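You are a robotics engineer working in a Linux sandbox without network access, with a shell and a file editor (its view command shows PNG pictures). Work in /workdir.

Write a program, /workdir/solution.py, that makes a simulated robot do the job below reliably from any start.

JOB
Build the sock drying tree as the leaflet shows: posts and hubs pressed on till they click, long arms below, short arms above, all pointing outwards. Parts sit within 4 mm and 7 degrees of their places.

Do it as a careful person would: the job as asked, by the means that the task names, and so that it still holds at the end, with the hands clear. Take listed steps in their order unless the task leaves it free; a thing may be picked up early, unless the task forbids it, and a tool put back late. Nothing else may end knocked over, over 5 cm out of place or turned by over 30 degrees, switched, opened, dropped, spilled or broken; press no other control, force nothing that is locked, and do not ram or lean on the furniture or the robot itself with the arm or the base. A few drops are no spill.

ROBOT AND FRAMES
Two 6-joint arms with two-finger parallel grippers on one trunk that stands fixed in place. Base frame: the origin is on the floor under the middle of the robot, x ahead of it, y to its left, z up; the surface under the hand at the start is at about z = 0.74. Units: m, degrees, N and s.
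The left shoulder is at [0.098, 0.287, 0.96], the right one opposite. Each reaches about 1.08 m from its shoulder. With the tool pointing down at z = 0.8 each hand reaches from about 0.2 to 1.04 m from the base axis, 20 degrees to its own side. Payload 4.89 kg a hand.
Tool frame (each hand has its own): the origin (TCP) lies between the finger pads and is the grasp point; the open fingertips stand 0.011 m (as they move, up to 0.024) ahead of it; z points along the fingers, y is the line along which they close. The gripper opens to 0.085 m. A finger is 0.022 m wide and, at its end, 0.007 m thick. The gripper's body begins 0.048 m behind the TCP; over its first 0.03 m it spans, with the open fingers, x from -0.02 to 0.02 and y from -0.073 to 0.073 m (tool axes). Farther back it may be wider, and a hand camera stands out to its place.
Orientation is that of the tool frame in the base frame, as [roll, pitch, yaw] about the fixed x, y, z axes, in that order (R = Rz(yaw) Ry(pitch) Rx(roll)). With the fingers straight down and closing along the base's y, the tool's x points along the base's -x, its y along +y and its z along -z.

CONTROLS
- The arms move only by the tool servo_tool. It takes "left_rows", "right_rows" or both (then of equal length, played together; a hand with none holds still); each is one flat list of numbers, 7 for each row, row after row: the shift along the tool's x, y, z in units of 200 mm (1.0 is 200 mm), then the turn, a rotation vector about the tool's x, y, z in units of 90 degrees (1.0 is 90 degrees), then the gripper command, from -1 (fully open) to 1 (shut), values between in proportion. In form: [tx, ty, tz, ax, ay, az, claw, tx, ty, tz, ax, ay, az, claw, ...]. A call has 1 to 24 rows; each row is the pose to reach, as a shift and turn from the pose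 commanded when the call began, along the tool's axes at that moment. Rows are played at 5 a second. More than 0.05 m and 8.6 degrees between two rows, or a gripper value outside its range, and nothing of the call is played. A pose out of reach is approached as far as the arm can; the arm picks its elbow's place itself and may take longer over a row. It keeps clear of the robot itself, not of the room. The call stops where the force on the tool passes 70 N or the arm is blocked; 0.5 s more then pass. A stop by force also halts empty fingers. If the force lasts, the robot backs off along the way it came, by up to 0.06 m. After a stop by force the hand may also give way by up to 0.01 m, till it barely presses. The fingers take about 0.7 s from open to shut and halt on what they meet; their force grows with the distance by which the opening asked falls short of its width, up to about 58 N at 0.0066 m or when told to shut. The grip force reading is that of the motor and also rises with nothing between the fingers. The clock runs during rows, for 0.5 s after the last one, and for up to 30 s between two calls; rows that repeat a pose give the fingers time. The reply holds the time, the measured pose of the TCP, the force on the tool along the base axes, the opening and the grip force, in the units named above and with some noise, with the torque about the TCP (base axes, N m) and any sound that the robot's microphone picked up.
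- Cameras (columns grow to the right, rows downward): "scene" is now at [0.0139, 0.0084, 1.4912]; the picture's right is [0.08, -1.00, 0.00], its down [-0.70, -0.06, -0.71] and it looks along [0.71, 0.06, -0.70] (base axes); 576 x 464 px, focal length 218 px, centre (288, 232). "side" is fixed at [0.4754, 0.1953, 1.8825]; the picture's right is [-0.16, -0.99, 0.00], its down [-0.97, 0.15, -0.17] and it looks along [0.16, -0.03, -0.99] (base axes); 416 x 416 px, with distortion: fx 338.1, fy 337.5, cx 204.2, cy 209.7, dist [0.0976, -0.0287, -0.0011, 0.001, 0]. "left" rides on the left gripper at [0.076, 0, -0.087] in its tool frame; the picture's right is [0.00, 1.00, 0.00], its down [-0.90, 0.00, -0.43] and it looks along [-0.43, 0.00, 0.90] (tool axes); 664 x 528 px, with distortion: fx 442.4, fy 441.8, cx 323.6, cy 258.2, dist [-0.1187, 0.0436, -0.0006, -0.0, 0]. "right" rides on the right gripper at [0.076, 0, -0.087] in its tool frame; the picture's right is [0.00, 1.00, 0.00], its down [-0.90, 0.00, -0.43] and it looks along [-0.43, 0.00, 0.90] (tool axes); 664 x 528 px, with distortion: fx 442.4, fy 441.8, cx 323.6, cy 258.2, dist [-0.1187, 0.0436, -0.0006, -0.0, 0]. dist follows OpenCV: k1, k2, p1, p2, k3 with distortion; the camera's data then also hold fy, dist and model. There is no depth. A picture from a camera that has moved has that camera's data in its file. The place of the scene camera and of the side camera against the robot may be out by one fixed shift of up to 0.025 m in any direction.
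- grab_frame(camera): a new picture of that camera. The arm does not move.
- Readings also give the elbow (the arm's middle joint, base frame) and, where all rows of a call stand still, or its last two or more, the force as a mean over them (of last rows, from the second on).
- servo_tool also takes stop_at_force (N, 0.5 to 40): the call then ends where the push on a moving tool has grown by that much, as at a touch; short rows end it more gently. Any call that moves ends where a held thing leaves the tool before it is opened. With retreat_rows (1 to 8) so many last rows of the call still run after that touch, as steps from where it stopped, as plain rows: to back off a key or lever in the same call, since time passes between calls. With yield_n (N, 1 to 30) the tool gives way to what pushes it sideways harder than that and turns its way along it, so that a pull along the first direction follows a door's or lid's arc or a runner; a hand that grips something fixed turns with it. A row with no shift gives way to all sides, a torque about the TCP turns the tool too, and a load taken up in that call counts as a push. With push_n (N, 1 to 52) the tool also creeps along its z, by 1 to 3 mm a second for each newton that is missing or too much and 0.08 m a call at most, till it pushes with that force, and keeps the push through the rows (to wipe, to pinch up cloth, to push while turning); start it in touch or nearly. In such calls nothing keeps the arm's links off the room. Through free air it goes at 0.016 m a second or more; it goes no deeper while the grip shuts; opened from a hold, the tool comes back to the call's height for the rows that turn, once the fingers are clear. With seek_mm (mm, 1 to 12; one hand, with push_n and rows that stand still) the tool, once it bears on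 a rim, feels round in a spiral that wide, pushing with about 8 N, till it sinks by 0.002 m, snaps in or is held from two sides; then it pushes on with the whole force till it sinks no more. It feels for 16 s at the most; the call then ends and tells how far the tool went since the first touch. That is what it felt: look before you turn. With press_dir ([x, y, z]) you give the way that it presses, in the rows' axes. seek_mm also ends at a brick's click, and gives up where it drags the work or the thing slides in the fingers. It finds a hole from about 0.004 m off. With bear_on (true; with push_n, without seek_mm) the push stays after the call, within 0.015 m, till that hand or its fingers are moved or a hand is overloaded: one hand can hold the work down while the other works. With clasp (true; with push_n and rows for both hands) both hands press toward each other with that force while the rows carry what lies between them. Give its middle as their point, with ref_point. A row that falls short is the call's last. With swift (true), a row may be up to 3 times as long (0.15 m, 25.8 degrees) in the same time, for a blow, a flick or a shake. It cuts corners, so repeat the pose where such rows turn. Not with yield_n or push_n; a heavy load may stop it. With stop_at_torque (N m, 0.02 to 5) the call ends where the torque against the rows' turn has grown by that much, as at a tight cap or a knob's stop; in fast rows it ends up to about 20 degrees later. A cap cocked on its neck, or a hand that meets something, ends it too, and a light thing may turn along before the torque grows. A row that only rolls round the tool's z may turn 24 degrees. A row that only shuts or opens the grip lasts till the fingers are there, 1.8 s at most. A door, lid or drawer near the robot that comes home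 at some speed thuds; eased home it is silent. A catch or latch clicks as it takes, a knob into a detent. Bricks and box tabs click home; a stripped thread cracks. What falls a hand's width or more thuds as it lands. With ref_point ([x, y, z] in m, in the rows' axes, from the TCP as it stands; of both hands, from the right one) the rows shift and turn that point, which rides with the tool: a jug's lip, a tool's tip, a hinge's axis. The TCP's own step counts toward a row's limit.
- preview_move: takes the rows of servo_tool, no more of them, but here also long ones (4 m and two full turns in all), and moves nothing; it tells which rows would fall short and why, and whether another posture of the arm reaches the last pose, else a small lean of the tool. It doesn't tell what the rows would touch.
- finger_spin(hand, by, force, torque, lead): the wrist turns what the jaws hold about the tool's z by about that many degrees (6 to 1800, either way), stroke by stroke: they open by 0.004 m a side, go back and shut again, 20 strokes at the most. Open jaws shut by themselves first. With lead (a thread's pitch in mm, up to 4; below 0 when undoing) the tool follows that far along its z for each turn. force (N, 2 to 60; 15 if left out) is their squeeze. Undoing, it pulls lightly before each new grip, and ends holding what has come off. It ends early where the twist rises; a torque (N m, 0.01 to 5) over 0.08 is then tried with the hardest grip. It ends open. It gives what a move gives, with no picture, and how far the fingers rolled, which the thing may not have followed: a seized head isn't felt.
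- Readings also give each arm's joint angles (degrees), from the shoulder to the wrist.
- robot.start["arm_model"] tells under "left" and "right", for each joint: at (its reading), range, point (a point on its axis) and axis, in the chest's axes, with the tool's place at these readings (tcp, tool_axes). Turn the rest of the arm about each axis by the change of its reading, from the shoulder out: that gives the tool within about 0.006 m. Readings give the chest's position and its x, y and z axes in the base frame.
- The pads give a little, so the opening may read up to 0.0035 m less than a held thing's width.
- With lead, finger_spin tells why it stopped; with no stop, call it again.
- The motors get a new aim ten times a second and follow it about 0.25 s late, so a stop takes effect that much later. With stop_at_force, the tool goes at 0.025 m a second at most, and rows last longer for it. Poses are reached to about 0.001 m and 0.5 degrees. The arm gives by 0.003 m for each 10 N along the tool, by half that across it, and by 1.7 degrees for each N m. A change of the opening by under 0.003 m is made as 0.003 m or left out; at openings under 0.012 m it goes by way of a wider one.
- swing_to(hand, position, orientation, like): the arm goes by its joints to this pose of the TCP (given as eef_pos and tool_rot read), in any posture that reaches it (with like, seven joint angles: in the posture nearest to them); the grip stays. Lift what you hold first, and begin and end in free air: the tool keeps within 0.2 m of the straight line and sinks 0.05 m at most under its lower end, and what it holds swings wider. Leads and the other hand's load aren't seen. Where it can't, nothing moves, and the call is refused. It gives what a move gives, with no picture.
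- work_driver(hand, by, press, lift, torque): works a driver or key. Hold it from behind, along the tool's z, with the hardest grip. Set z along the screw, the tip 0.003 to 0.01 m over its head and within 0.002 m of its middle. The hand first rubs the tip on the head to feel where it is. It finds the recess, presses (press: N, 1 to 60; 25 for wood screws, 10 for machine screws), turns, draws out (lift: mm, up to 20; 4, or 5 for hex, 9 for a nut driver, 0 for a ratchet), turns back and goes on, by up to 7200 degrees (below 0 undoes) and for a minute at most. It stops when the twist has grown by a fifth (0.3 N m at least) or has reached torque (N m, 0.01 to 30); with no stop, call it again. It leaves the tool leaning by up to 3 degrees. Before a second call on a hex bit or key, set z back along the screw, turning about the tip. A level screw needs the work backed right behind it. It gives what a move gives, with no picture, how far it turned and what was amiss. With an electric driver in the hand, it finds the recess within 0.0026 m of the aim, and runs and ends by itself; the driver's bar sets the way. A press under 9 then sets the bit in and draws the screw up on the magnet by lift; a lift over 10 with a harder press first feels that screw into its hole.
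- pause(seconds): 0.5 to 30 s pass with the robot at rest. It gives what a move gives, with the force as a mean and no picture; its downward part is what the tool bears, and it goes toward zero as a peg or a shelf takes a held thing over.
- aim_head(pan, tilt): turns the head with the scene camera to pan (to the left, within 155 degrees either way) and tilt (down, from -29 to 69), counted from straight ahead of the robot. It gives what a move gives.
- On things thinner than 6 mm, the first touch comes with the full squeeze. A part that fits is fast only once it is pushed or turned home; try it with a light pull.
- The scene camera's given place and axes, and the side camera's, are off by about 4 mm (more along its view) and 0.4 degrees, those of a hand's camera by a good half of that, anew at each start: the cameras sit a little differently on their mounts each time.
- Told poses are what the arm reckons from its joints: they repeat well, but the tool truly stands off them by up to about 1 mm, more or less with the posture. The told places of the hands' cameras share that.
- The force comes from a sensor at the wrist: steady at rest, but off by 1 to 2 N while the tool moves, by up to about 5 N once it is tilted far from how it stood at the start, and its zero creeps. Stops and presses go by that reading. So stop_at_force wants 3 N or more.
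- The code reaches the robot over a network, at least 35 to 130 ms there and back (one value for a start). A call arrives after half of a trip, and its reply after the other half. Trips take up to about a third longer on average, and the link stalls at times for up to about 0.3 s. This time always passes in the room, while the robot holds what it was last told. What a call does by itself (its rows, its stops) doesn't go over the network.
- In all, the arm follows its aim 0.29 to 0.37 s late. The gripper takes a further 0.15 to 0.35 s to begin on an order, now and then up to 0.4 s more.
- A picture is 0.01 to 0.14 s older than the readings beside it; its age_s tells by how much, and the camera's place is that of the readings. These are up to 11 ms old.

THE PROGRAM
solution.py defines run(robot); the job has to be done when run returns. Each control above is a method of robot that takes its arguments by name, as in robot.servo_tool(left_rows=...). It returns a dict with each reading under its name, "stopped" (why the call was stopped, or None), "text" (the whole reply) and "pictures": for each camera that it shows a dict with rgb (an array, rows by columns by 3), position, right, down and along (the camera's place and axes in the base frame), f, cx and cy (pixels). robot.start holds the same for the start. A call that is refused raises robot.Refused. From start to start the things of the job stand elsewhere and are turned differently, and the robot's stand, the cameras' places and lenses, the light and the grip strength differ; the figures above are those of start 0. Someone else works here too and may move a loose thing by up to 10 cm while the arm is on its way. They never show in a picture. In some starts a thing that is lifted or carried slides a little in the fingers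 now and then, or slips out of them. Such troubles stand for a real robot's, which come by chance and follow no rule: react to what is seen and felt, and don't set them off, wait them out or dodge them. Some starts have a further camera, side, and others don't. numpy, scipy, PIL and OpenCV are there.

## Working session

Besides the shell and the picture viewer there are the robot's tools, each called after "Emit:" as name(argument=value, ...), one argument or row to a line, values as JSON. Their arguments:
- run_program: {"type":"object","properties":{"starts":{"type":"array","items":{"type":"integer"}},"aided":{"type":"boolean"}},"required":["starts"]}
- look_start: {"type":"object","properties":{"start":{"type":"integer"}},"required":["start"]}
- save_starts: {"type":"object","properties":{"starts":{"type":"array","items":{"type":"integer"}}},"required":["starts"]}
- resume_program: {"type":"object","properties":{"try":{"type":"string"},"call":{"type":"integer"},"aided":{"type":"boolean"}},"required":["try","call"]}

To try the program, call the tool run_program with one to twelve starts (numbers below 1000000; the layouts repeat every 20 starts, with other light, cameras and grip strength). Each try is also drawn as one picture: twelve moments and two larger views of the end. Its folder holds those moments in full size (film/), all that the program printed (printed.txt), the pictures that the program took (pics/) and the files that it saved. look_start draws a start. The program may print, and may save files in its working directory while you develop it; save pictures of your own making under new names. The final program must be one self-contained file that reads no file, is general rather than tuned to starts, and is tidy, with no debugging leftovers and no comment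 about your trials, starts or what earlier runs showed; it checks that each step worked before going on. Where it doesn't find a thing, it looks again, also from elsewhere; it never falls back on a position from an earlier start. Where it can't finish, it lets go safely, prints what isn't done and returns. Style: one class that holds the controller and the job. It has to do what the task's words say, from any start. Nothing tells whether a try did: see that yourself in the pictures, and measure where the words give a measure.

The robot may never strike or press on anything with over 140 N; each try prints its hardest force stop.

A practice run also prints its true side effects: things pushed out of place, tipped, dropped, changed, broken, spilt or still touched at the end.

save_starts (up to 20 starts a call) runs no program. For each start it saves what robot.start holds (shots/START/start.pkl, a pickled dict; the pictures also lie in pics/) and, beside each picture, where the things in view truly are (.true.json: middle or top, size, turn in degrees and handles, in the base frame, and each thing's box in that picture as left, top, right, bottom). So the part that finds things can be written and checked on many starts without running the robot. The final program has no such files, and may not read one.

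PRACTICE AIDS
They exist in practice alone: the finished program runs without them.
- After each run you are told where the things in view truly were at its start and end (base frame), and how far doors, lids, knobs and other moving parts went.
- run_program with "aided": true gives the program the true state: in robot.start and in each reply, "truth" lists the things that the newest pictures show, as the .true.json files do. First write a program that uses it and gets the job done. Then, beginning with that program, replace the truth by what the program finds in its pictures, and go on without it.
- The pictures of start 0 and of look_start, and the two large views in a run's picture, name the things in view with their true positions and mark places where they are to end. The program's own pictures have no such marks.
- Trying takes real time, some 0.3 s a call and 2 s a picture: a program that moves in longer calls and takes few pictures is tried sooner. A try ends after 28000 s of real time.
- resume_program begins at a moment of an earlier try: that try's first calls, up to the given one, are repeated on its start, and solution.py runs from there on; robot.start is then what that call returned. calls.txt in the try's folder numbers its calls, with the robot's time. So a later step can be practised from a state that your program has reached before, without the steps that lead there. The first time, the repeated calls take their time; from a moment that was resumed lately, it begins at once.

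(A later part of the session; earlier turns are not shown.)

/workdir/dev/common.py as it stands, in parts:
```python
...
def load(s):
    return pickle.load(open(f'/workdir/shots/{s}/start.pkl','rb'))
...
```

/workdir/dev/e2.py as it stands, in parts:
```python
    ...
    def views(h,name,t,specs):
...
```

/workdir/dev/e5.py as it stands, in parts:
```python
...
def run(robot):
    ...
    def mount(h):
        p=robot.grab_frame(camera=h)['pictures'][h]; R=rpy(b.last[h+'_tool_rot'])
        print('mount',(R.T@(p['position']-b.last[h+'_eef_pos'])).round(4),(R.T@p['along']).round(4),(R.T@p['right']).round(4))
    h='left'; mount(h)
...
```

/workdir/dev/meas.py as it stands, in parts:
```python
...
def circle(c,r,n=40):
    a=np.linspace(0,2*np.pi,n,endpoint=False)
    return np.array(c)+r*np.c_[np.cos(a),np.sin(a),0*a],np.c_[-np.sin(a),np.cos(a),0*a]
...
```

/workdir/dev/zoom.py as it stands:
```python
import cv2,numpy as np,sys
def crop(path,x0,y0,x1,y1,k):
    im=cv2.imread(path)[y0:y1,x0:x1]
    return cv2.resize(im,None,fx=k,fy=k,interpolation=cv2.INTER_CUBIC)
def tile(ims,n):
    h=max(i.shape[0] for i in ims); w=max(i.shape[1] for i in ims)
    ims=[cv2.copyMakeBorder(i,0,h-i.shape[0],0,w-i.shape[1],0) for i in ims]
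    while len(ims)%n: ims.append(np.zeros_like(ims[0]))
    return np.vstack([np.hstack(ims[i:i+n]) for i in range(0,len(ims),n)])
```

View /workdir/view/a.png

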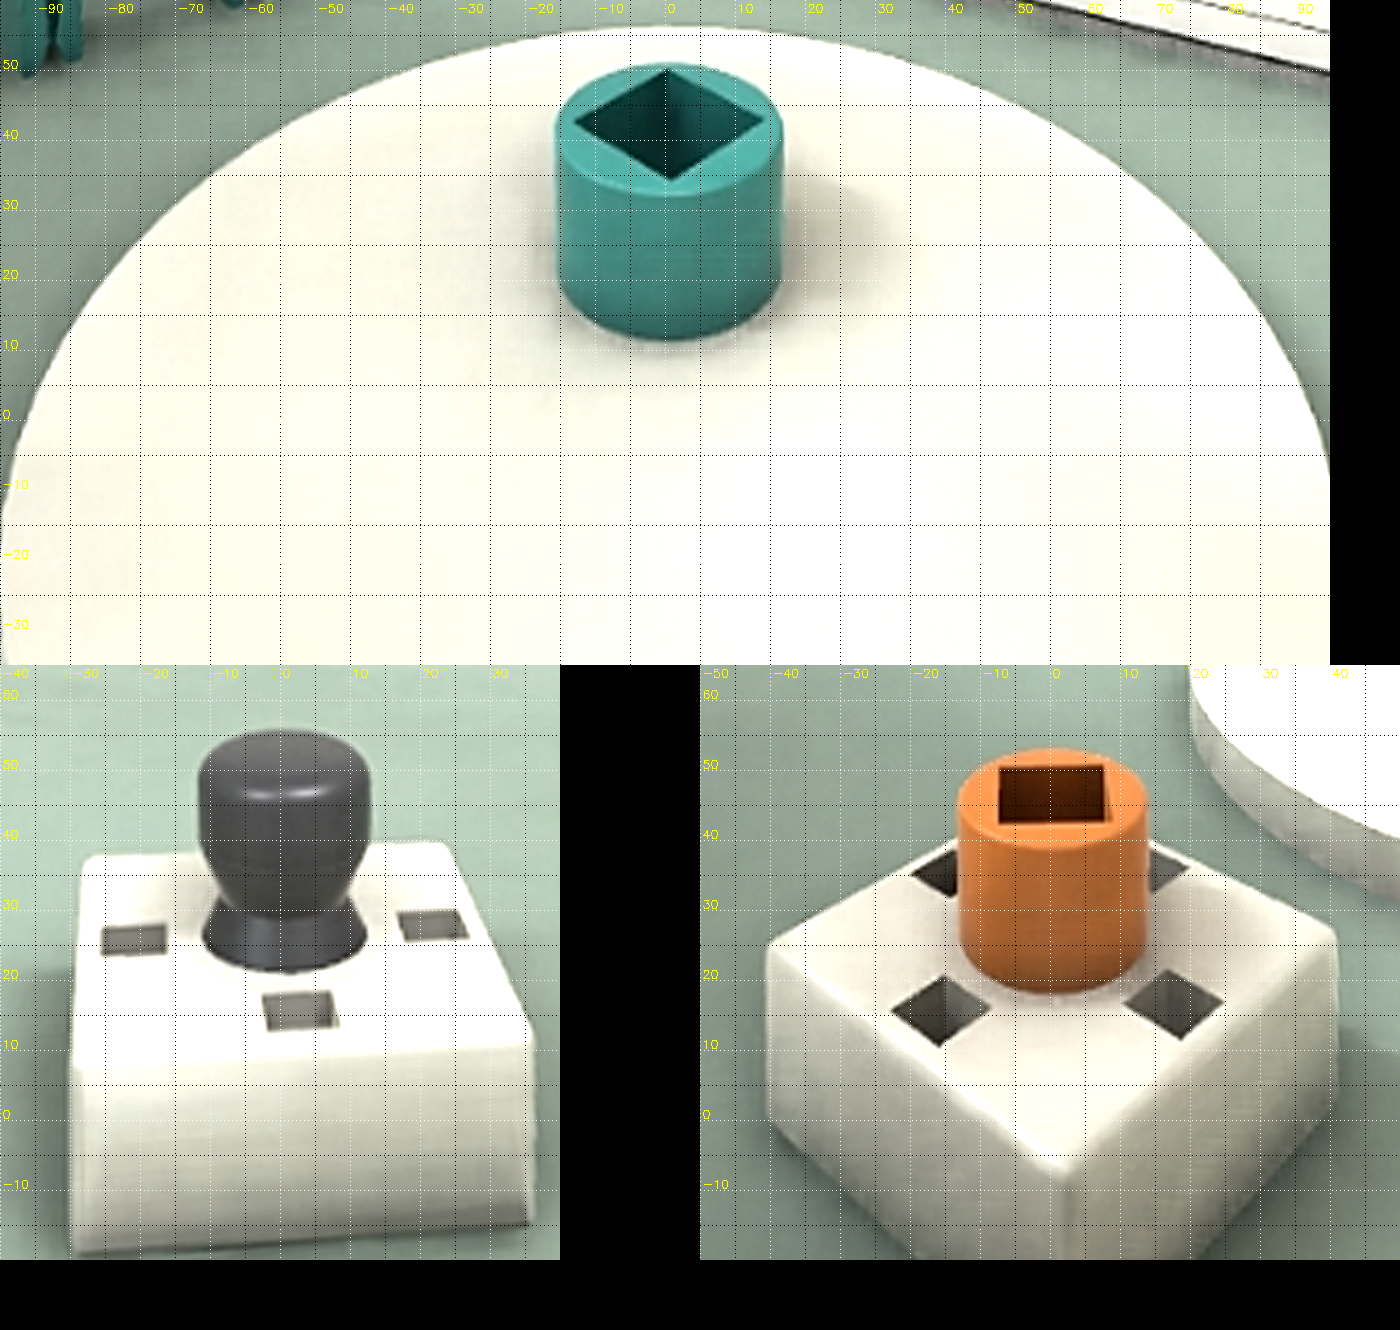

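View /workdir/view/b.png

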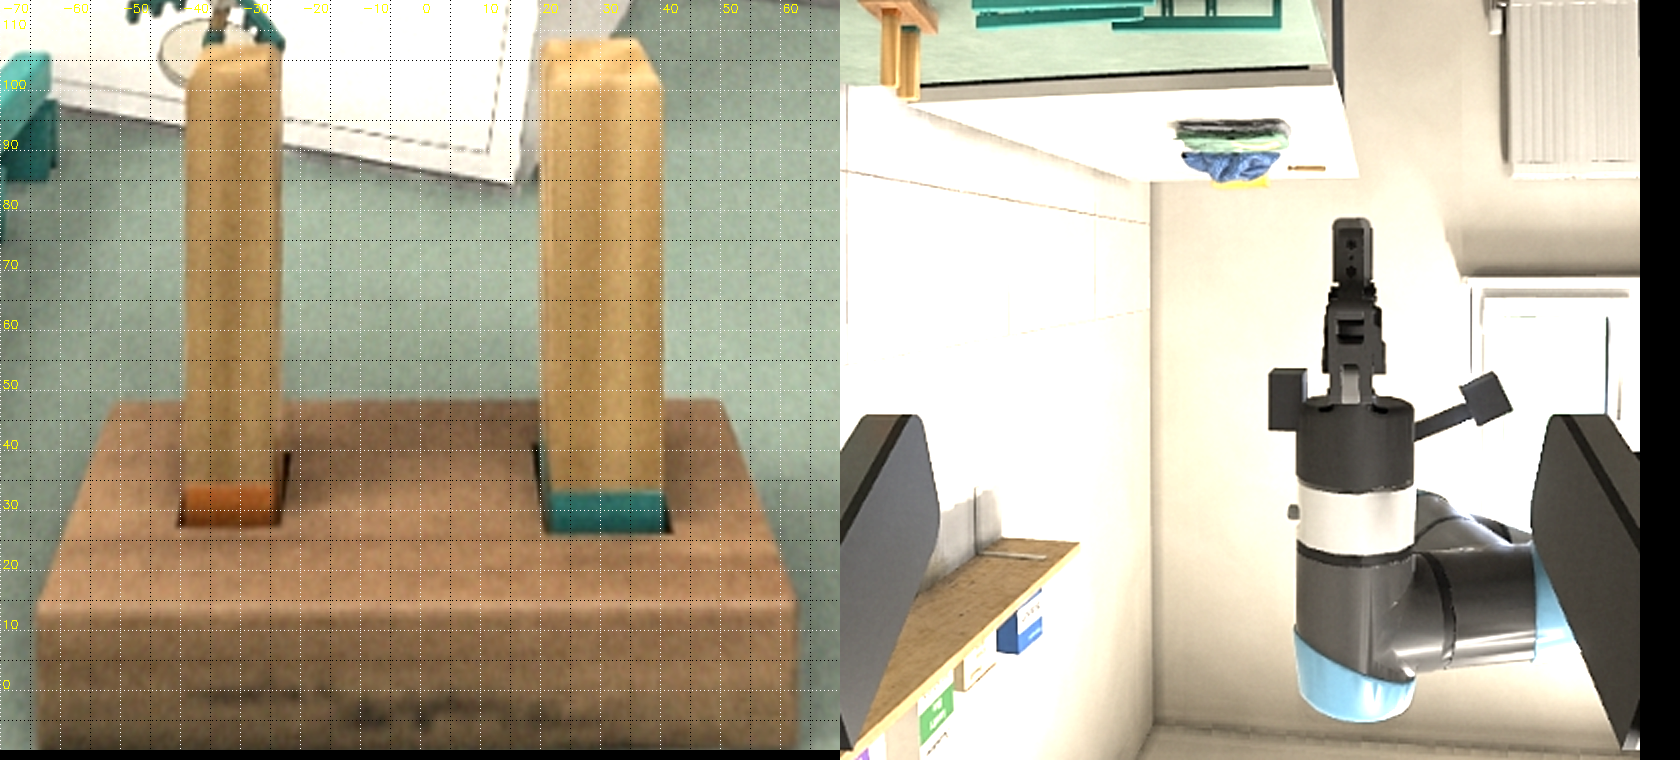

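```bash
mkdir -p /workdir/dev/src; cd /workdir/dev/src; cat > p1_shapes.py <<'E'
"""Builds the sock drying tree of the leaflet with a two-armed robot.

Order of work: foot, thick post, middle hub, four long arms, thin post, knob hub, four short arms.
Every part has a shape made of convex solids.  The hand cameras find the parts by fitting these
shapes to their pictures, and the same shapes keep the hands' routes clear.  Poses are 4 x 4
matrices in the base frame, lengths are metres and angles degrees unless a name says otherwise.
"""
from functools import lru_cache
from itertools import product
from types import SimpleNamespace as Record

import cv2
import numpy as np
from scipy import ndimage
from scipy.optimize import least_squares
from scipy.spatial import ConvexHull
from scipy.spatial.transform import Rotation

MM = 0.001
TABLE = 0.74
HANDS = ("left", "right")
FULL_OPENING = 0.085


# ---------------------------------------------------------------------------------------------
# Poses
# ---------------------------------------------------------------------------------------------

def frame(x=0.0, y=0.0, z=0.0, roll=0.0, pitch=0.0, yaw=0.0):
    pose = np.eye(4)
    pose[:3, :3] = Rotation.from_euler("xyz", [roll, pitch, yaw], degrees=True).as_matrix()
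    pose[:3, 3] = x, y, z
    return pose


def twist(values):
    """The pose given by a shift and a rotation vector in radians."""
    pose = np.eye(4)
    pose[:3, :3] = cv2.Rodrigues(np.array(values[3:], float))[0]
    pose[:3, 3] = values[:3]
    return pose


def inverse(pose):
    return np.linalg.inv(pose)


def apply(pose, points):
    return np.asarray(points) @ pose[:3, :3].T + pose[:3, 3]


def shifted(pose, x=0.0, y=0.0, z=0.0):
    """The pose moved along the base axes."""
    result = pose.copy()
    result[:3, 3] += x, y, z
    return result


def unit(vectors):
    return vectors / np.maximum(np.linalg.norm(vectors, axis=-1, keepdims=True), 1e-12)


def yaw_of(pose):
    return np.degrees(np.arctan2(pose[1, 0], pose[0, 0]))


def distance(a, b):
    return np.linalg.norm(a[:3, 3] - b[:3, 3])


def angle(a, b):
    cosine = (np.trace(a[:3, :3].T @ b[:3, :3]) - 1) / 2
    return np.degrees(np.arccos(np.clip(cosine, -1, 1)))


DOWN = frame(pitch=180)


# ---------------------------------------------------------------------------------------------
# Shapes (drawn in millimetres)
# ---------------------------------------------------------------------------------------------

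def edge_samples(start, end, normal_a, normal_b):
    """Points along an edge: place, direction and the normals of the faces that meet there."""
    count = max(1, round(np.linalg.norm(end - start) / (2 * MM)))
    places = start + np.outer((np.arange(count) + 0.5) / count, end - start)
    return np.stack(np.broadcast_arrays(places, unit(end - start), normal_a, normal_b), axis=1)


def solid(paint, corners, rounding=0.0, holes=(), is_round=False):
    """A convex body with rounded edges; holes are squares (x, y, half width, yaw) in its top."""
    corners = np.array(corners, float) * MM
    middle, half = (corners.max(0) + corners.min(0)) / 2, np.ptp(corners, axis=0) / 2
    core = middle + (corners - middle) * (1 - rounding * MM / half)
    hull = ConvexHull(core)
    normals = hull.equations[:, :3]
    edges = [edge_samples(*core[np.delete(hull.simplices[i], k)], normals[i], normals[j])
             for i, neighbours in enumerate(hull.neighbors) for k, j in enumerate(neighbours)
             if j > i and normals[i] @ normals[j] < 0.99999]
    rims = [np.zeros((0, 4, 3))]
    for (x, y, size, yaw), side in product(holes, range(0, 360, 90)):
        place = frame(x * MM, y * MM, corners[:, 2].max(), yaw=yaw + side)
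        ends = apply(place, np.array([[size, 1 - size, 0], [size, size - 1, 0]]) * MM)
        rims.append(edge_samples(*ends, place[:3, 2], -place[:3, 0]))
    planes = np.unique(hull.equations.round(7), axis=0) - [0, 0, 0, rounding * MM]
    return Record(paint=paint, pose=np.eye(4), corners=corners, middle=middle, half=half,
                  is_round=is_round, rounding=rounding * MM, planes=planes,
                  edges=np.concatenate(edges), rims=np.concatenate(rims))


def box(paint, xs, ys, zs, rounding=0.0, holes=()):
    return solid(paint, list(product(xs, ys, zs)), rounding, holes)


def square(paint, profile):
    """A body of square section; the profile lists (half width, height)."""
    return solid(paint, [(x, y, z) for size, z in profile for x in (-size, size) for y in (-size, size)])


def turned(paint, profile, rounding=0.0, holes=(), sides=32):
    """A round body; the profile lists (radius, height)."""
    angles = np.arange(sides) * 2 * np.pi / sides
    spread = 1 + (np.pi / sides) ** 2 / 3
    corners = [(r * spread * np.cos(a), r * spread * np.sin(a), z) for r, z in profile for a in angles]
    return solid(paint, corners, rounding, holes, is_round=True)


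def placed(shape, pose):
    return [Record(**{**vars(body), "pose": pose @ body.pose}) for body in shape]


def arm_shape(paint, length, clips):
    """The origin is on the peg's axis, level with the ends of the clips; x points outwards."""
    return ([box(paint, (-4.5, length), (-6, 6), (22, 34), 1.0),
             square(paint, [(3.5, 2), (4.5, 4), (4.5, 22)])]
            + [box(paint, (length - 18 - 45 * k, length - 6 - 45 * k), (-10, 10), (0, 22), 0.5)
               for k in range(clips)])


def post_shape(band, half):
    return [square("wood", [(half, 30), (half, 96), (half - 1.5, 100)]),
            square(band, [(half - 1.5, 0), (half, 4), (half, 30)])]


HOLE_RADIUS = 21.5
HUB_BODY = box("white", (-29.5, 29.5), (-29.5, 29.5), (0, 26), 2.0,
               [(x * HOLE_RADIUS, y * HOLE_RADIUS, 4.75, 0) for x, y in ((1, 0), (0, 1), (-1, 0), (0, -1))])
SHAPES = {
    "foot": [turned("white", [(86, 0), (86, 12), (16, 22)], sides=48),
             turned("teal", [(16.2, 22), (16.2, 42)], 0.5, [(0, 0, 9.8, 0)])],
    "thick post": post_shape("teal", 9.5),
    "middle hub": [HUB_BODY, turned("orange", [(13.5, 26), (13.5, 46)], 0.5, [(0, 0, 7.8, 45)])],
    "long arm": arm_shape("teal", 170, 3),
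    "thin post": post_shape("orange", 7.5),
    "knob hub": [HUB_BODY, turned("black", [(9, 32), (12.2, 42), (12.2, 49), (11, 51.3), (9, 52)]),
                 turned("black", [(12, 26), (9, 32)])],
    "short arm": arm_shape("orange", 120, 2),
    "holder": [box("wood", (-60, 60), (-25, 25), (0, 24), 1.5)],
}
IN_HOLDER = {"thick post": frame(-32 * MM), "thin post": frame(32 * MM)}
SHAPES["full holder"] = SHAPES["holder"] + [body for kind, pose in IN_HOLDER.items()
                                            for body in placed(SHAPES[kind], pose)]


def gripper_shape(opening):
    """The fingers and the palm as the hand's camera sees them, in the tool frame."""
    gap, tip = opening / 2 / MM, fingertip(opening) / MM
    knuckle = [(gap - 1, tip - 39), (gap + 34, tip - 44), (76, -65), (70, -85), (6, -85), (6, -70)]
    shape = [box("black", (-20, 20), (-42, 42), (-90, -48))]
    for side in (-1, 1):
        shape.append(box("black", (-11.5, 11.5), (side * (gap - 0.3), side * (gap + 15)), (tip - 42, tip + 1)))
        shape.append(solid("black", [(x, side * y, z) for x in (-19, 19) for y, z in knuckle]))
    return shape


def fingertip(opening):
    """How far the fingertips stand ahead of the TCP; they swing on links 57 mm long."""
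    return np.sqrt(0.057 ** 2 - (opening / 2 - 0.006) ** 2) - 0.033

E
cat > p2_vision.py <<'E'

# ---------------------------------------------------------------------------------------------
# Pictures
# ---------------------------------------------------------------------------------------------

PAINTS = ("teal", "orange", "wood", "white", "black")


def ramp(values, low, high):
    return np.clip((values - low) / (high - low), 0, 1)


def paint_maps(rgb, table_colour):
    """How much each pixel looks like each paint, judged against the colour of the table top."""
    logs = np.log(cv2.GaussianBlur(rgb, (0, 0), 1.0) + 4)
    relative = logs - np.log(table_colour + 4).astype(np.float32)
    red, blue = relative[..., 0] - relative[..., 1], relative[..., 2] - relative[..., 1]
    light, warm = relative.mean(axis=2), red - blue
    maps = {"teal": ramp(-red, 0.15, 0.45), "orange": ramp(warm, 0.75, 0.95)}
    maps["wood"] = ramp(warm, 0.25, 0.45) - maps["orange"]
    neutral = (1 - ramp(warm, 0.25, 0.45)) * ramp(red + blue / 2 + 0.2 * np.maximum(light, 0), 0.05, 0.12)
    maps["white"] = neutral * ramp(light, -0.55, -0.3)
    maps["black"] = neutral - maps["white"]
    maps["table"] = np.clip(1 - sum(maps.values()), 0, 1) * ramp(light, -1.0, -0.6)
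    return maps


@lru_cache(maxsize=4)
def lens_maps(width, height, fx, fy, cx, cy, distortion, border):
    real = np.array([[fx, 0, cx], [0, fy, cy], [0, 0, 1]])
    ideal = np.array([[fx, 0, cx + border], [0, fx, cy + border], [0, 0, 1]])
    size = (width + 2 * border, height + 2 * border)
    columns, rows = cv2.initUndistortRectifyMap(real, np.array(distortion), None, ideal, size, cv2.CV_32FC1)
    return columns, rows, (columns > 1) & (columns < width - 2) & (rows > 1) & (rows < height - 2)


def pinhole_view(picture, border=24):
    """The picture freed of distortion; told is the camera's pose as the robot gives it."""
    height, width = picture["rgb"].shape[:2]
    columns, rows, usable = lens_maps(width, height, picture["f"], picture.get("fy", picture["f"]), picture["cx"],
                                      picture["cy"], tuple(picture.get("dist", np.zeros(5))), border)
    rgb = cv2.remap(picture["rgb"], columns, rows, cv2.INTER_CUBIC, borderMode=cv2.BORDER_REPLICATE)
    told = frame(*picture["position"])
    told[:3, :3] = Rotation.from_matrix(np.array([picture[k] for k in ("right", "down", "along")]).T).as_matrix()
    return Record(rgb=rgb.astype(np.float32), usable=usable.copy(), told=told, pose=told, f=picture["f"],
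                  centre=np.array([picture["cx"], picture["cy"]]) + border)


def project(view, points, pose=None):
    pose = view.pose if pose is None else pose
    local = (np.asarray(points) - pose[:3, 3]) @ pose[:3, :3]
    return view.centre + view.f * local[..., :2] / np.maximum(local[..., 2:], 0.005)


def on_level(view, pixels, height):
    """Where the pixels' rays meet the level plane at that height."""
    pixels = np.asarray(pixels, float)
    rays = np.concatenate([(pixels - view.centre) / view.f, np.ones_like(pixels[..., :1])], -1) @ view.pose[:3, :3].T
    return view.pose[:3, 3] + rays * (height - view.pose[2, 3]) / np.minimum(rays[..., 2:], -0.01)


def sample(image, pixels):
    pixels = np.ascontiguousarray(pixels, np.float32)
    return cv2.remap(np.asarray(image, np.float32), pixels, None, cv2.INTER_LINEAR)


def far_to_near(shape, eye):
    return sorted(shape, key=lambda body: -np.linalg.norm(apply(body.pose, body.middle) - eye))


def fill(image, pixels, value):
    outline = np.clip(pixels * 16, -2e5, 2e5).round().astype(np.int32)
    cv2.fillConvexPoly(image, cv2.convexHull(outline), value, shift=4)


def render(view, shape):
    """A picture of the shape that holds each paint's number plus one, and zero elsewhere."""
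    image = np.zeros(view.usable.shape, np.uint8)
    for body in far_to_near(shape, view.pose[:3, 3]):
        corners = apply(body.pose, body.corners)
        if ((corners - view.pose[:3, 3]) @ view.pose[:3, 2]).min() > 0.005:
            fill(image, project(view, corners), PAINTS.index(body.paint) + 1)
    return image


def crossing(body, eye, points):
    """Where the rays from the eye enter the body, as a share of the way to the points."""
    back = inverse(body.pose)
    start = apply(back, eye)
    outside = body.planes[:, :3] @ start + body.planes[:, 3]
    rate = (apply(back, points) - start) @ body.planes[:, :3].T
    share = -outside / np.where(np.abs(rate) < 1e-12, 1e-12, rate)
    enter = np.where(rate < 0, share, 0).max(axis=1)
    leave = np.where(rate >= 0, share, np.inf).min(axis=1)
    return np.where(enter < leave, enter, np.inf)


def visible_edges(view, shape, others):
    """Points on the shape's outlines and hole rims that the camera can see."""
    eye = view.pose[:3, 3]
    pieces = []
    for number, body in enumerate(shape):
        local_eye = apply(inverse(body.pose), eye)
        for is_rim, samples in enumerate((body.edges, body.rims)):
            place, along, normal_a, normal_b = samples.transpose(1, 0, 2)
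            sight = local_eye - place
            facing_a, facing_b = (normal_a * sight).sum(1) > 0, (normal_b * sight).sum(1) > 0
            outward = unit(np.cross(along, sight))
            outward *= np.sign((outward * (normal_b if is_rim else normal_a + normal_b)).sum(1))[:, None]
            shown = (facing_a if is_rim else facing_a != facing_b) & (np.abs((unit(sight) * along).sum(1)) < 0.985)
            place = apply(body.pose, place + outward * body.rounding * (not is_rim))
            labels = np.tile([number, PAINTS.index(body.paint), is_rim], (len(place), 1))
            pieces.append(np.hstack([place, outward @ body.pose[:3, :3].T, along @ body.pose[:3, :3].T, labels])[shown])
    rows = np.concatenate(pieces)
    rows = rows[sample(view.clear, project(view, rows[None, :, :3]))[0] > 0.99] if len(rows) else rows
    place, outward, along = rows[:, :3], rows[:, 3:6], rows[:, 6:9]
    owner, paint, is_rim = rows[:, 9:].astype(int).T
    shown = np.ones(len(rows), bool)
    for number, body in enumerate(shape + others if len(rows) else []):
        for side in (-1, 1):
            entry = crossing(body, eye, place + side * outward * 0.7 * MM)
            shown &= (owner == number) | (entry > 0.99)
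        if body.paint != "white" or number < len(shape) and body.pose is shape[0].pose:
            shown &= (owner == number) | (is_rim == 1) | (paint != PAINTS.index(body.paint)) | np.isinf(entry)
    return Record(place=place[shown], outward=outward[shown], along=along[shown],
                  paint=paint[shown], is_rim=is_rim[shown] == 1)


def match_edges(view, edges, reach):
    """Looks across each edge point, up to reach pixels each way, for the edge in the picture."""
    pixels = project(view, edges.place)
    along = unit(project(view, edges.place + 0.1 * MM * edges.along) - pixels)
    across = along[:, ::-1] * [1, -1]
    across *= np.sign(((project(view, edges.place + 0.1 * MM * edges.outward) - pixels) * across).sum(1))[:, None]
    steps = np.arange(-2 * round(reach) - 2, 2 * round(reach) + 3) / 2

    def profile(image, offset):
        line = pixels[:, None] + (steps + offset)[None, :, None] * across[:, None]
        return sum(sample(image, line + k * along[:, None]) for k in (-1, 0, 1)) / 3

    change = profile(view.rgb, 0.75) - profile(view.rgb, -0.75)
    strength = np.linalg.norm(change, axis=2)
    weight = np.zeros_like(strength)
    for number in np.unique(edges.paint):
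        inside, outside = (profile(view.paints[PAINTS[number]], offset) for offset in (-2, 2))
        contrast = 1 - outside * (0.4 if PAINTS[number] in ("white", "wood") else 0.9)
        contrast = np.where(edges.is_rim[:, None], np.where(change.sum(2) < 0, 1, 0.3), contrast)
        weight = np.where((edges.paint == number)[:, None], (0.05 + inside) * contrast, weight)
    peak = np.zeros(strength.shape, bool)
    peak[:, 1:-1] = (strength[:, 1:-1] >= strength[:, :-2]) & (strength[:, 1:-1] > strength[:, 2:])
    score = peak * np.sqrt(np.maximum(strength - 5, 0)) * weight
    best = np.clip((score * np.exp(-0.5 * (steps / reach) ** 2)).argmax(axis=1), 1, len(steps) - 2)
    before, at, after = (strength[np.arange(len(best)), best + k] for k in (-1, 0, 1))
    offset = steps[best] + 0.25 * np.clip((before - after) / np.minimum(before - 2 * at + after, -1e-6), -1, 1)
    return Record(pixels=pixels + offset[:, None] * across, across=across, offset=offset,
                  weight=ramp(score[np.arange(len(best)), best], 0.5, 4.0))


def fit(views, shape, guess, spread, others=(), reaches=(8, 5, 3, 2), pivot=np.eye(4), mount_spread=()):
    """Fits the shape's pose to the edges in the views.

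    spread says how far the guess may be off: in mm along and degrees about the axes of the pivot,
    a frame in the shape.  With mount_spread the camera's seat on the hand is fitted as well.
    Gives the pose, that seat, and the share of the expected edges that were found in place.
    """
    scale = np.array([*spread, *mount_spread]) * np.tile([MM] * 3 + [np.pi / 180] * 3, 1 + bool(mount_spread))
    values, base, back = np.zeros(len(scale)), guess @ pivot, inverse(pivot)
    cameras, found = [view.pose for view in views], np.zeros(0)

    def poses(values):
        moves = values * scale
        return base @ twist(moves[:6]) @ back, twist(moves[6:]) if mount_spread else np.eye(4)

    def misfit(values):
        pose, seat = poses(values)
        return np.concatenate([((project(view, apply(pose, points), camera @ seat) - match.pixels)
                                * match.across).sum(1) for view, camera, points, match in matches])

    for reach in reaches:
        pose, seat = poses(values)
        matches = []
        for view, camera in zip(views, cameras):
            view = Record(**{**vars(view), "pose": camera @ seat})
            edges = visible_edges(view, placed(shape, pose), list(others))
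            if len(edges.place):
                matches.append((view, camera, apply(inverse(pose), edges.place), match_edges(view, edges, reach)))
        if not matches:
            break
        weight = np.concatenate([match.weight for *_, match in matches])
        for _ in range(5):
            error = misfit(values)
            slope = np.stack([misfit(values + step) - error for step in 0.01 * np.eye(len(values))], 1) / 0.01
            trust = weight / (1 + (error / (0.25 * reach)) ** 2)
            values = values - np.linalg.solve(slope.T @ (trust[:, None] * slope) + np.eye(len(values)),
                                              slope.T @ (trust * error) + values)
        found = (np.abs(misfit(values)) < 1.0) & (weight > 0.2)
    pose, seat = poses(values)
    return Record(pose=pose, seat=seat, found=found.sum() / max(len(found), 20), strain=np.abs(values).max())


def agreement(view, shape, others=()):
    """Gives how well the picture's paints fill the shape and end at it, and how much of it is in sight."""
    labels = render(view, shape)
    if not labels.any():
        return 0.0, 0.0
    open_to_view = view.usable & (render(view, others) == 0)
    around = (cv2.dilate(labels, np.ones((9, 9))) > 0) & (cv2.dilate(labels, np.ones((3, 3))) == 0) & open_to_view
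    scores, weights = [], []
    for number in np.unique(labels)[1:]:
        area, paint = (labels == number) & open_to_view, view.paints[PAINTS[number - 1]]
        if area.any():
            scores.append(paint[area].mean() - (paint[around].mean() if around.any() else 0))
            weights.append(np.sqrt(area.sum()))
    corners = project(view, np.concatenate([apply(body.pose, body.corners) for body in shape]))
    framed = (sample(view.framed, corners[None]) > 0.5).mean()
    in_sight = framed * open_to_view[labels > 0].mean()
    return (np.average(scores, weights=weights) if scores else 0.0), in_sight

E
cat > ../vt.py <<'E'
import sys,pickle,time; sys.path.insert(0,'/workdir/dev')
for f in ('p1_shapes','p2_vision'): exec(open(f'/workdir/dev/src/{f}.py').read())
from zoom import tile
np.set_printoptions(precision=4,suppress=True,linewidth=200)
MOUNT=frame(0.0758,0,-0.0872); MOUNT[:3,:3]=Rotation.from_matrix(np.array([[0,1,0],[-.9028,0,-.43],[-.43,0,.9028]]).T).as_matrix()
def mk(p,opening=0.085,seat=np.eye(4),tab=None):
    if isinstance(p,str): p=list(pickle.load(open(p+'.pkl','rb'))['pictures'].values())[0]
    v=pinhole_view(p); v.pose=v.told@seat; v.tool=v.told@inverse(MOUNT); v.framed=v.usable.copy()
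    v.usable&=render(v,placed(gripper_shape(opening),v.tool))==0
    v.clear=cv2.erode(v.usable.astype(np.uint8),np.ones((5,5))).astype(np.float32)
    px=v.rgb[v.usable][::7]; l=np.log(px+4); g=l[:,1]-(l[:,0]+l[:,2])/2
    sel=(g>0.07)&(g<0.22)&(px[:,1]>60)
    v.paints=paint_maps(v.rgb,np.median(px[sel],0) if tab is None else tab); return v
def over(v,shape,others=(),k=3,crop=True):
    e=visible_edges(v,shape,list(others)); im=cv2.resize(np.clip(v.rgb[:,:,::-1]*(0.5+0.5*v.usable[...,None])*1.2,0,255).astype(np.uint8),None,fx=k,fy=k,interpolation=cv2.INTER_CUBIC)
    if not len(e.place): return im
    m=match_edges(v,e,2); uv=project(v,e.place)
    for u,o,w in zip(uv,m.offset,m.weight): cv2.circle(im,tuple(np.round((u+.5)*k-.5).astype(int)),1,(0,255,0) if abs(o)<1 and w>.2 else (255,0,255),-1)
    lo=np.clip((uv.min(0)-12)*k,0,None).astype(int); hi=((uv.max(0)+12)*k).astype(int)
    return im[lo[1]:hi[1],lo[0]:hi[0]] if crop else im
def fitto(im,w,h):
    k=min(w/im.shape[1],h/im.shape[0]); return cv2.resize(im,None,fx=k,fy=k,interpolation=cv2.INTER_AREA)
def ps(p): return np.r_[p[:3,3]*1000,Rotation.from_matrix(p[:3,:3]).as_euler('xyz',degrees=True)].round(2)
def pm(v):
    col=dict(teal=(255,255,0),orange=(0,128,255),wood=(0,0,160),white=(255,255,255),black=(255,0,255),table=(0,80,0))
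    return (sum(v.paints[k][...,None]*np.array(c) for k,c in col.items())*(0.4+0.6*v.usable[...,None])).clip(0,255).astype(np.uint8)
E
cd /workdir; cat > dev/t1.py <<'E'
exec(open('/workdir/dev/vt.py').read())
d='runs/003_start2/'
V=[mk(d+f'foot_{k}') for k in range(4)]
t=time.time(); r=fit(V,SHAPES['foot'],frame(.726,-.083,.74,yaw=-14),(5,5,.1,.01,.01,5),mount_spread=(2,2,2,.3,.3,.3),reaches=(8,5,3,2,2)); print(time.time()-t,ps(r.pose),ps(r.seat),r.found)
seat=r.seat; ims=[]
for name,kind,g,ks in (('foot','foot',r.pose,range(4)),('mid','middle hub',frame(.561,-.078,.74,yaw=1),range(4)),('knob','knob hub',frame(.765,-.471,.74,yaw=-96),(1,2,3)),('short','short arm',frame(.715,-.272,.74,yaw=140)@frame(-.05775),range(4))):
    for k in ks:
        v=mk(d+f'{name}_{k}',seat=seat); t=time.time(); q=fit([v],SHAPES[kind],g,(5,5,.1,.01,.01,5)); print(name,k,round(time.time()-t,2),ps(q.pose),round(q.found,2),np.round(agreement(v,placed(SHAPES[kind],q.pose)),2))
        if k in(1,3): ims.append(fitto(over(v,placed(SHAPES[kind],q.pose)),380,380))
cv2.imwrite('view/a.png',tile(ims,4))
cv2.imwrite('view/b.png',tile([fitto(pm(mk(*a)),500,500) for a in ((d+'mid_2',),(d+'knob_1',),(d+'post_1',),('runs/005_start3/p_above',.015),('runs/005_start3/h_above',.059),('runs/005_start3/a3_above',.012))],3))
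E
python3 dev/t1.py
```

```text
0.19392967224121094 [726.05 -81.67 740.32   0.    -0.   -13.5 ] [ 2.79 -1.5  -1.98 -0.24  0.32  0.03] 0.964513839602555
foot 0 0.04 [725.93 -81.53 740.4    0.01  -0.   -13.46] 0.94 [0.92 0.9 ]
foot 1 0.04 [726.   -81.73 740.35   0.01  -0.   -13.23] 1.0 [0.92 1.  ]
foot 2 0.04 [726.3  -81.77 740.27   0.01  -0.   -13.65] 0.95 [0.95 0.83]
foot 3 0.03 [726.07 -81.67 740.31   0.01  -0.   -13.79] 1.0 [0.96 0.86]
mid 0 0.03 [560.62 -76.55 740.03   0.     0.     1.29] 0.97 [0.82 1.  ]
mid 1 0.03 [561.03 -76.98 740.     0.    -0.     1.39] 0.86 [0.83 1.  ]
mid 2 0.03 [559.12 -77.64 740.03   0.     0.     1.43] 0.88 [0.82 1.  ]
mid 3 0.03 [560.98 -76.43 740.03   0.    -0.     1.39] 0.82 [0.81 1.  ]
knob 1 0.03 [ 765.06 -470.17  739.98   -0.      0.    -96.15] 0.96 [0.87 1.  ]
knob 2 0.03 [ 766.86 -470.95  740.02    0.      0.    -96.11] 0.91 [0.85 1.  ]
knob 3 0.03 [ 766.85 -470.58  740.     -0.     -0.    -96.23] 0.86 [0.84 1.  ]
short 0 0.02 [ 757.6  -309.09  739.97   -0.      0.    139.87] 0.81 [0.85 1.  ]
short 1 0.02 [ 758.15 -308.87  739.96   -0.      0.    139.64] 0.69 [0.84 1.  ]
short 2 0.03 [ 759.04 -308.6   739.91   -0.      0.    139.85] 0.63 [0.81 1.  ]
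short 3 0.02 [ 760.98 -309.08  739.97   -0.      0.    139.88] 0.96 [0.86 1.  ]
```

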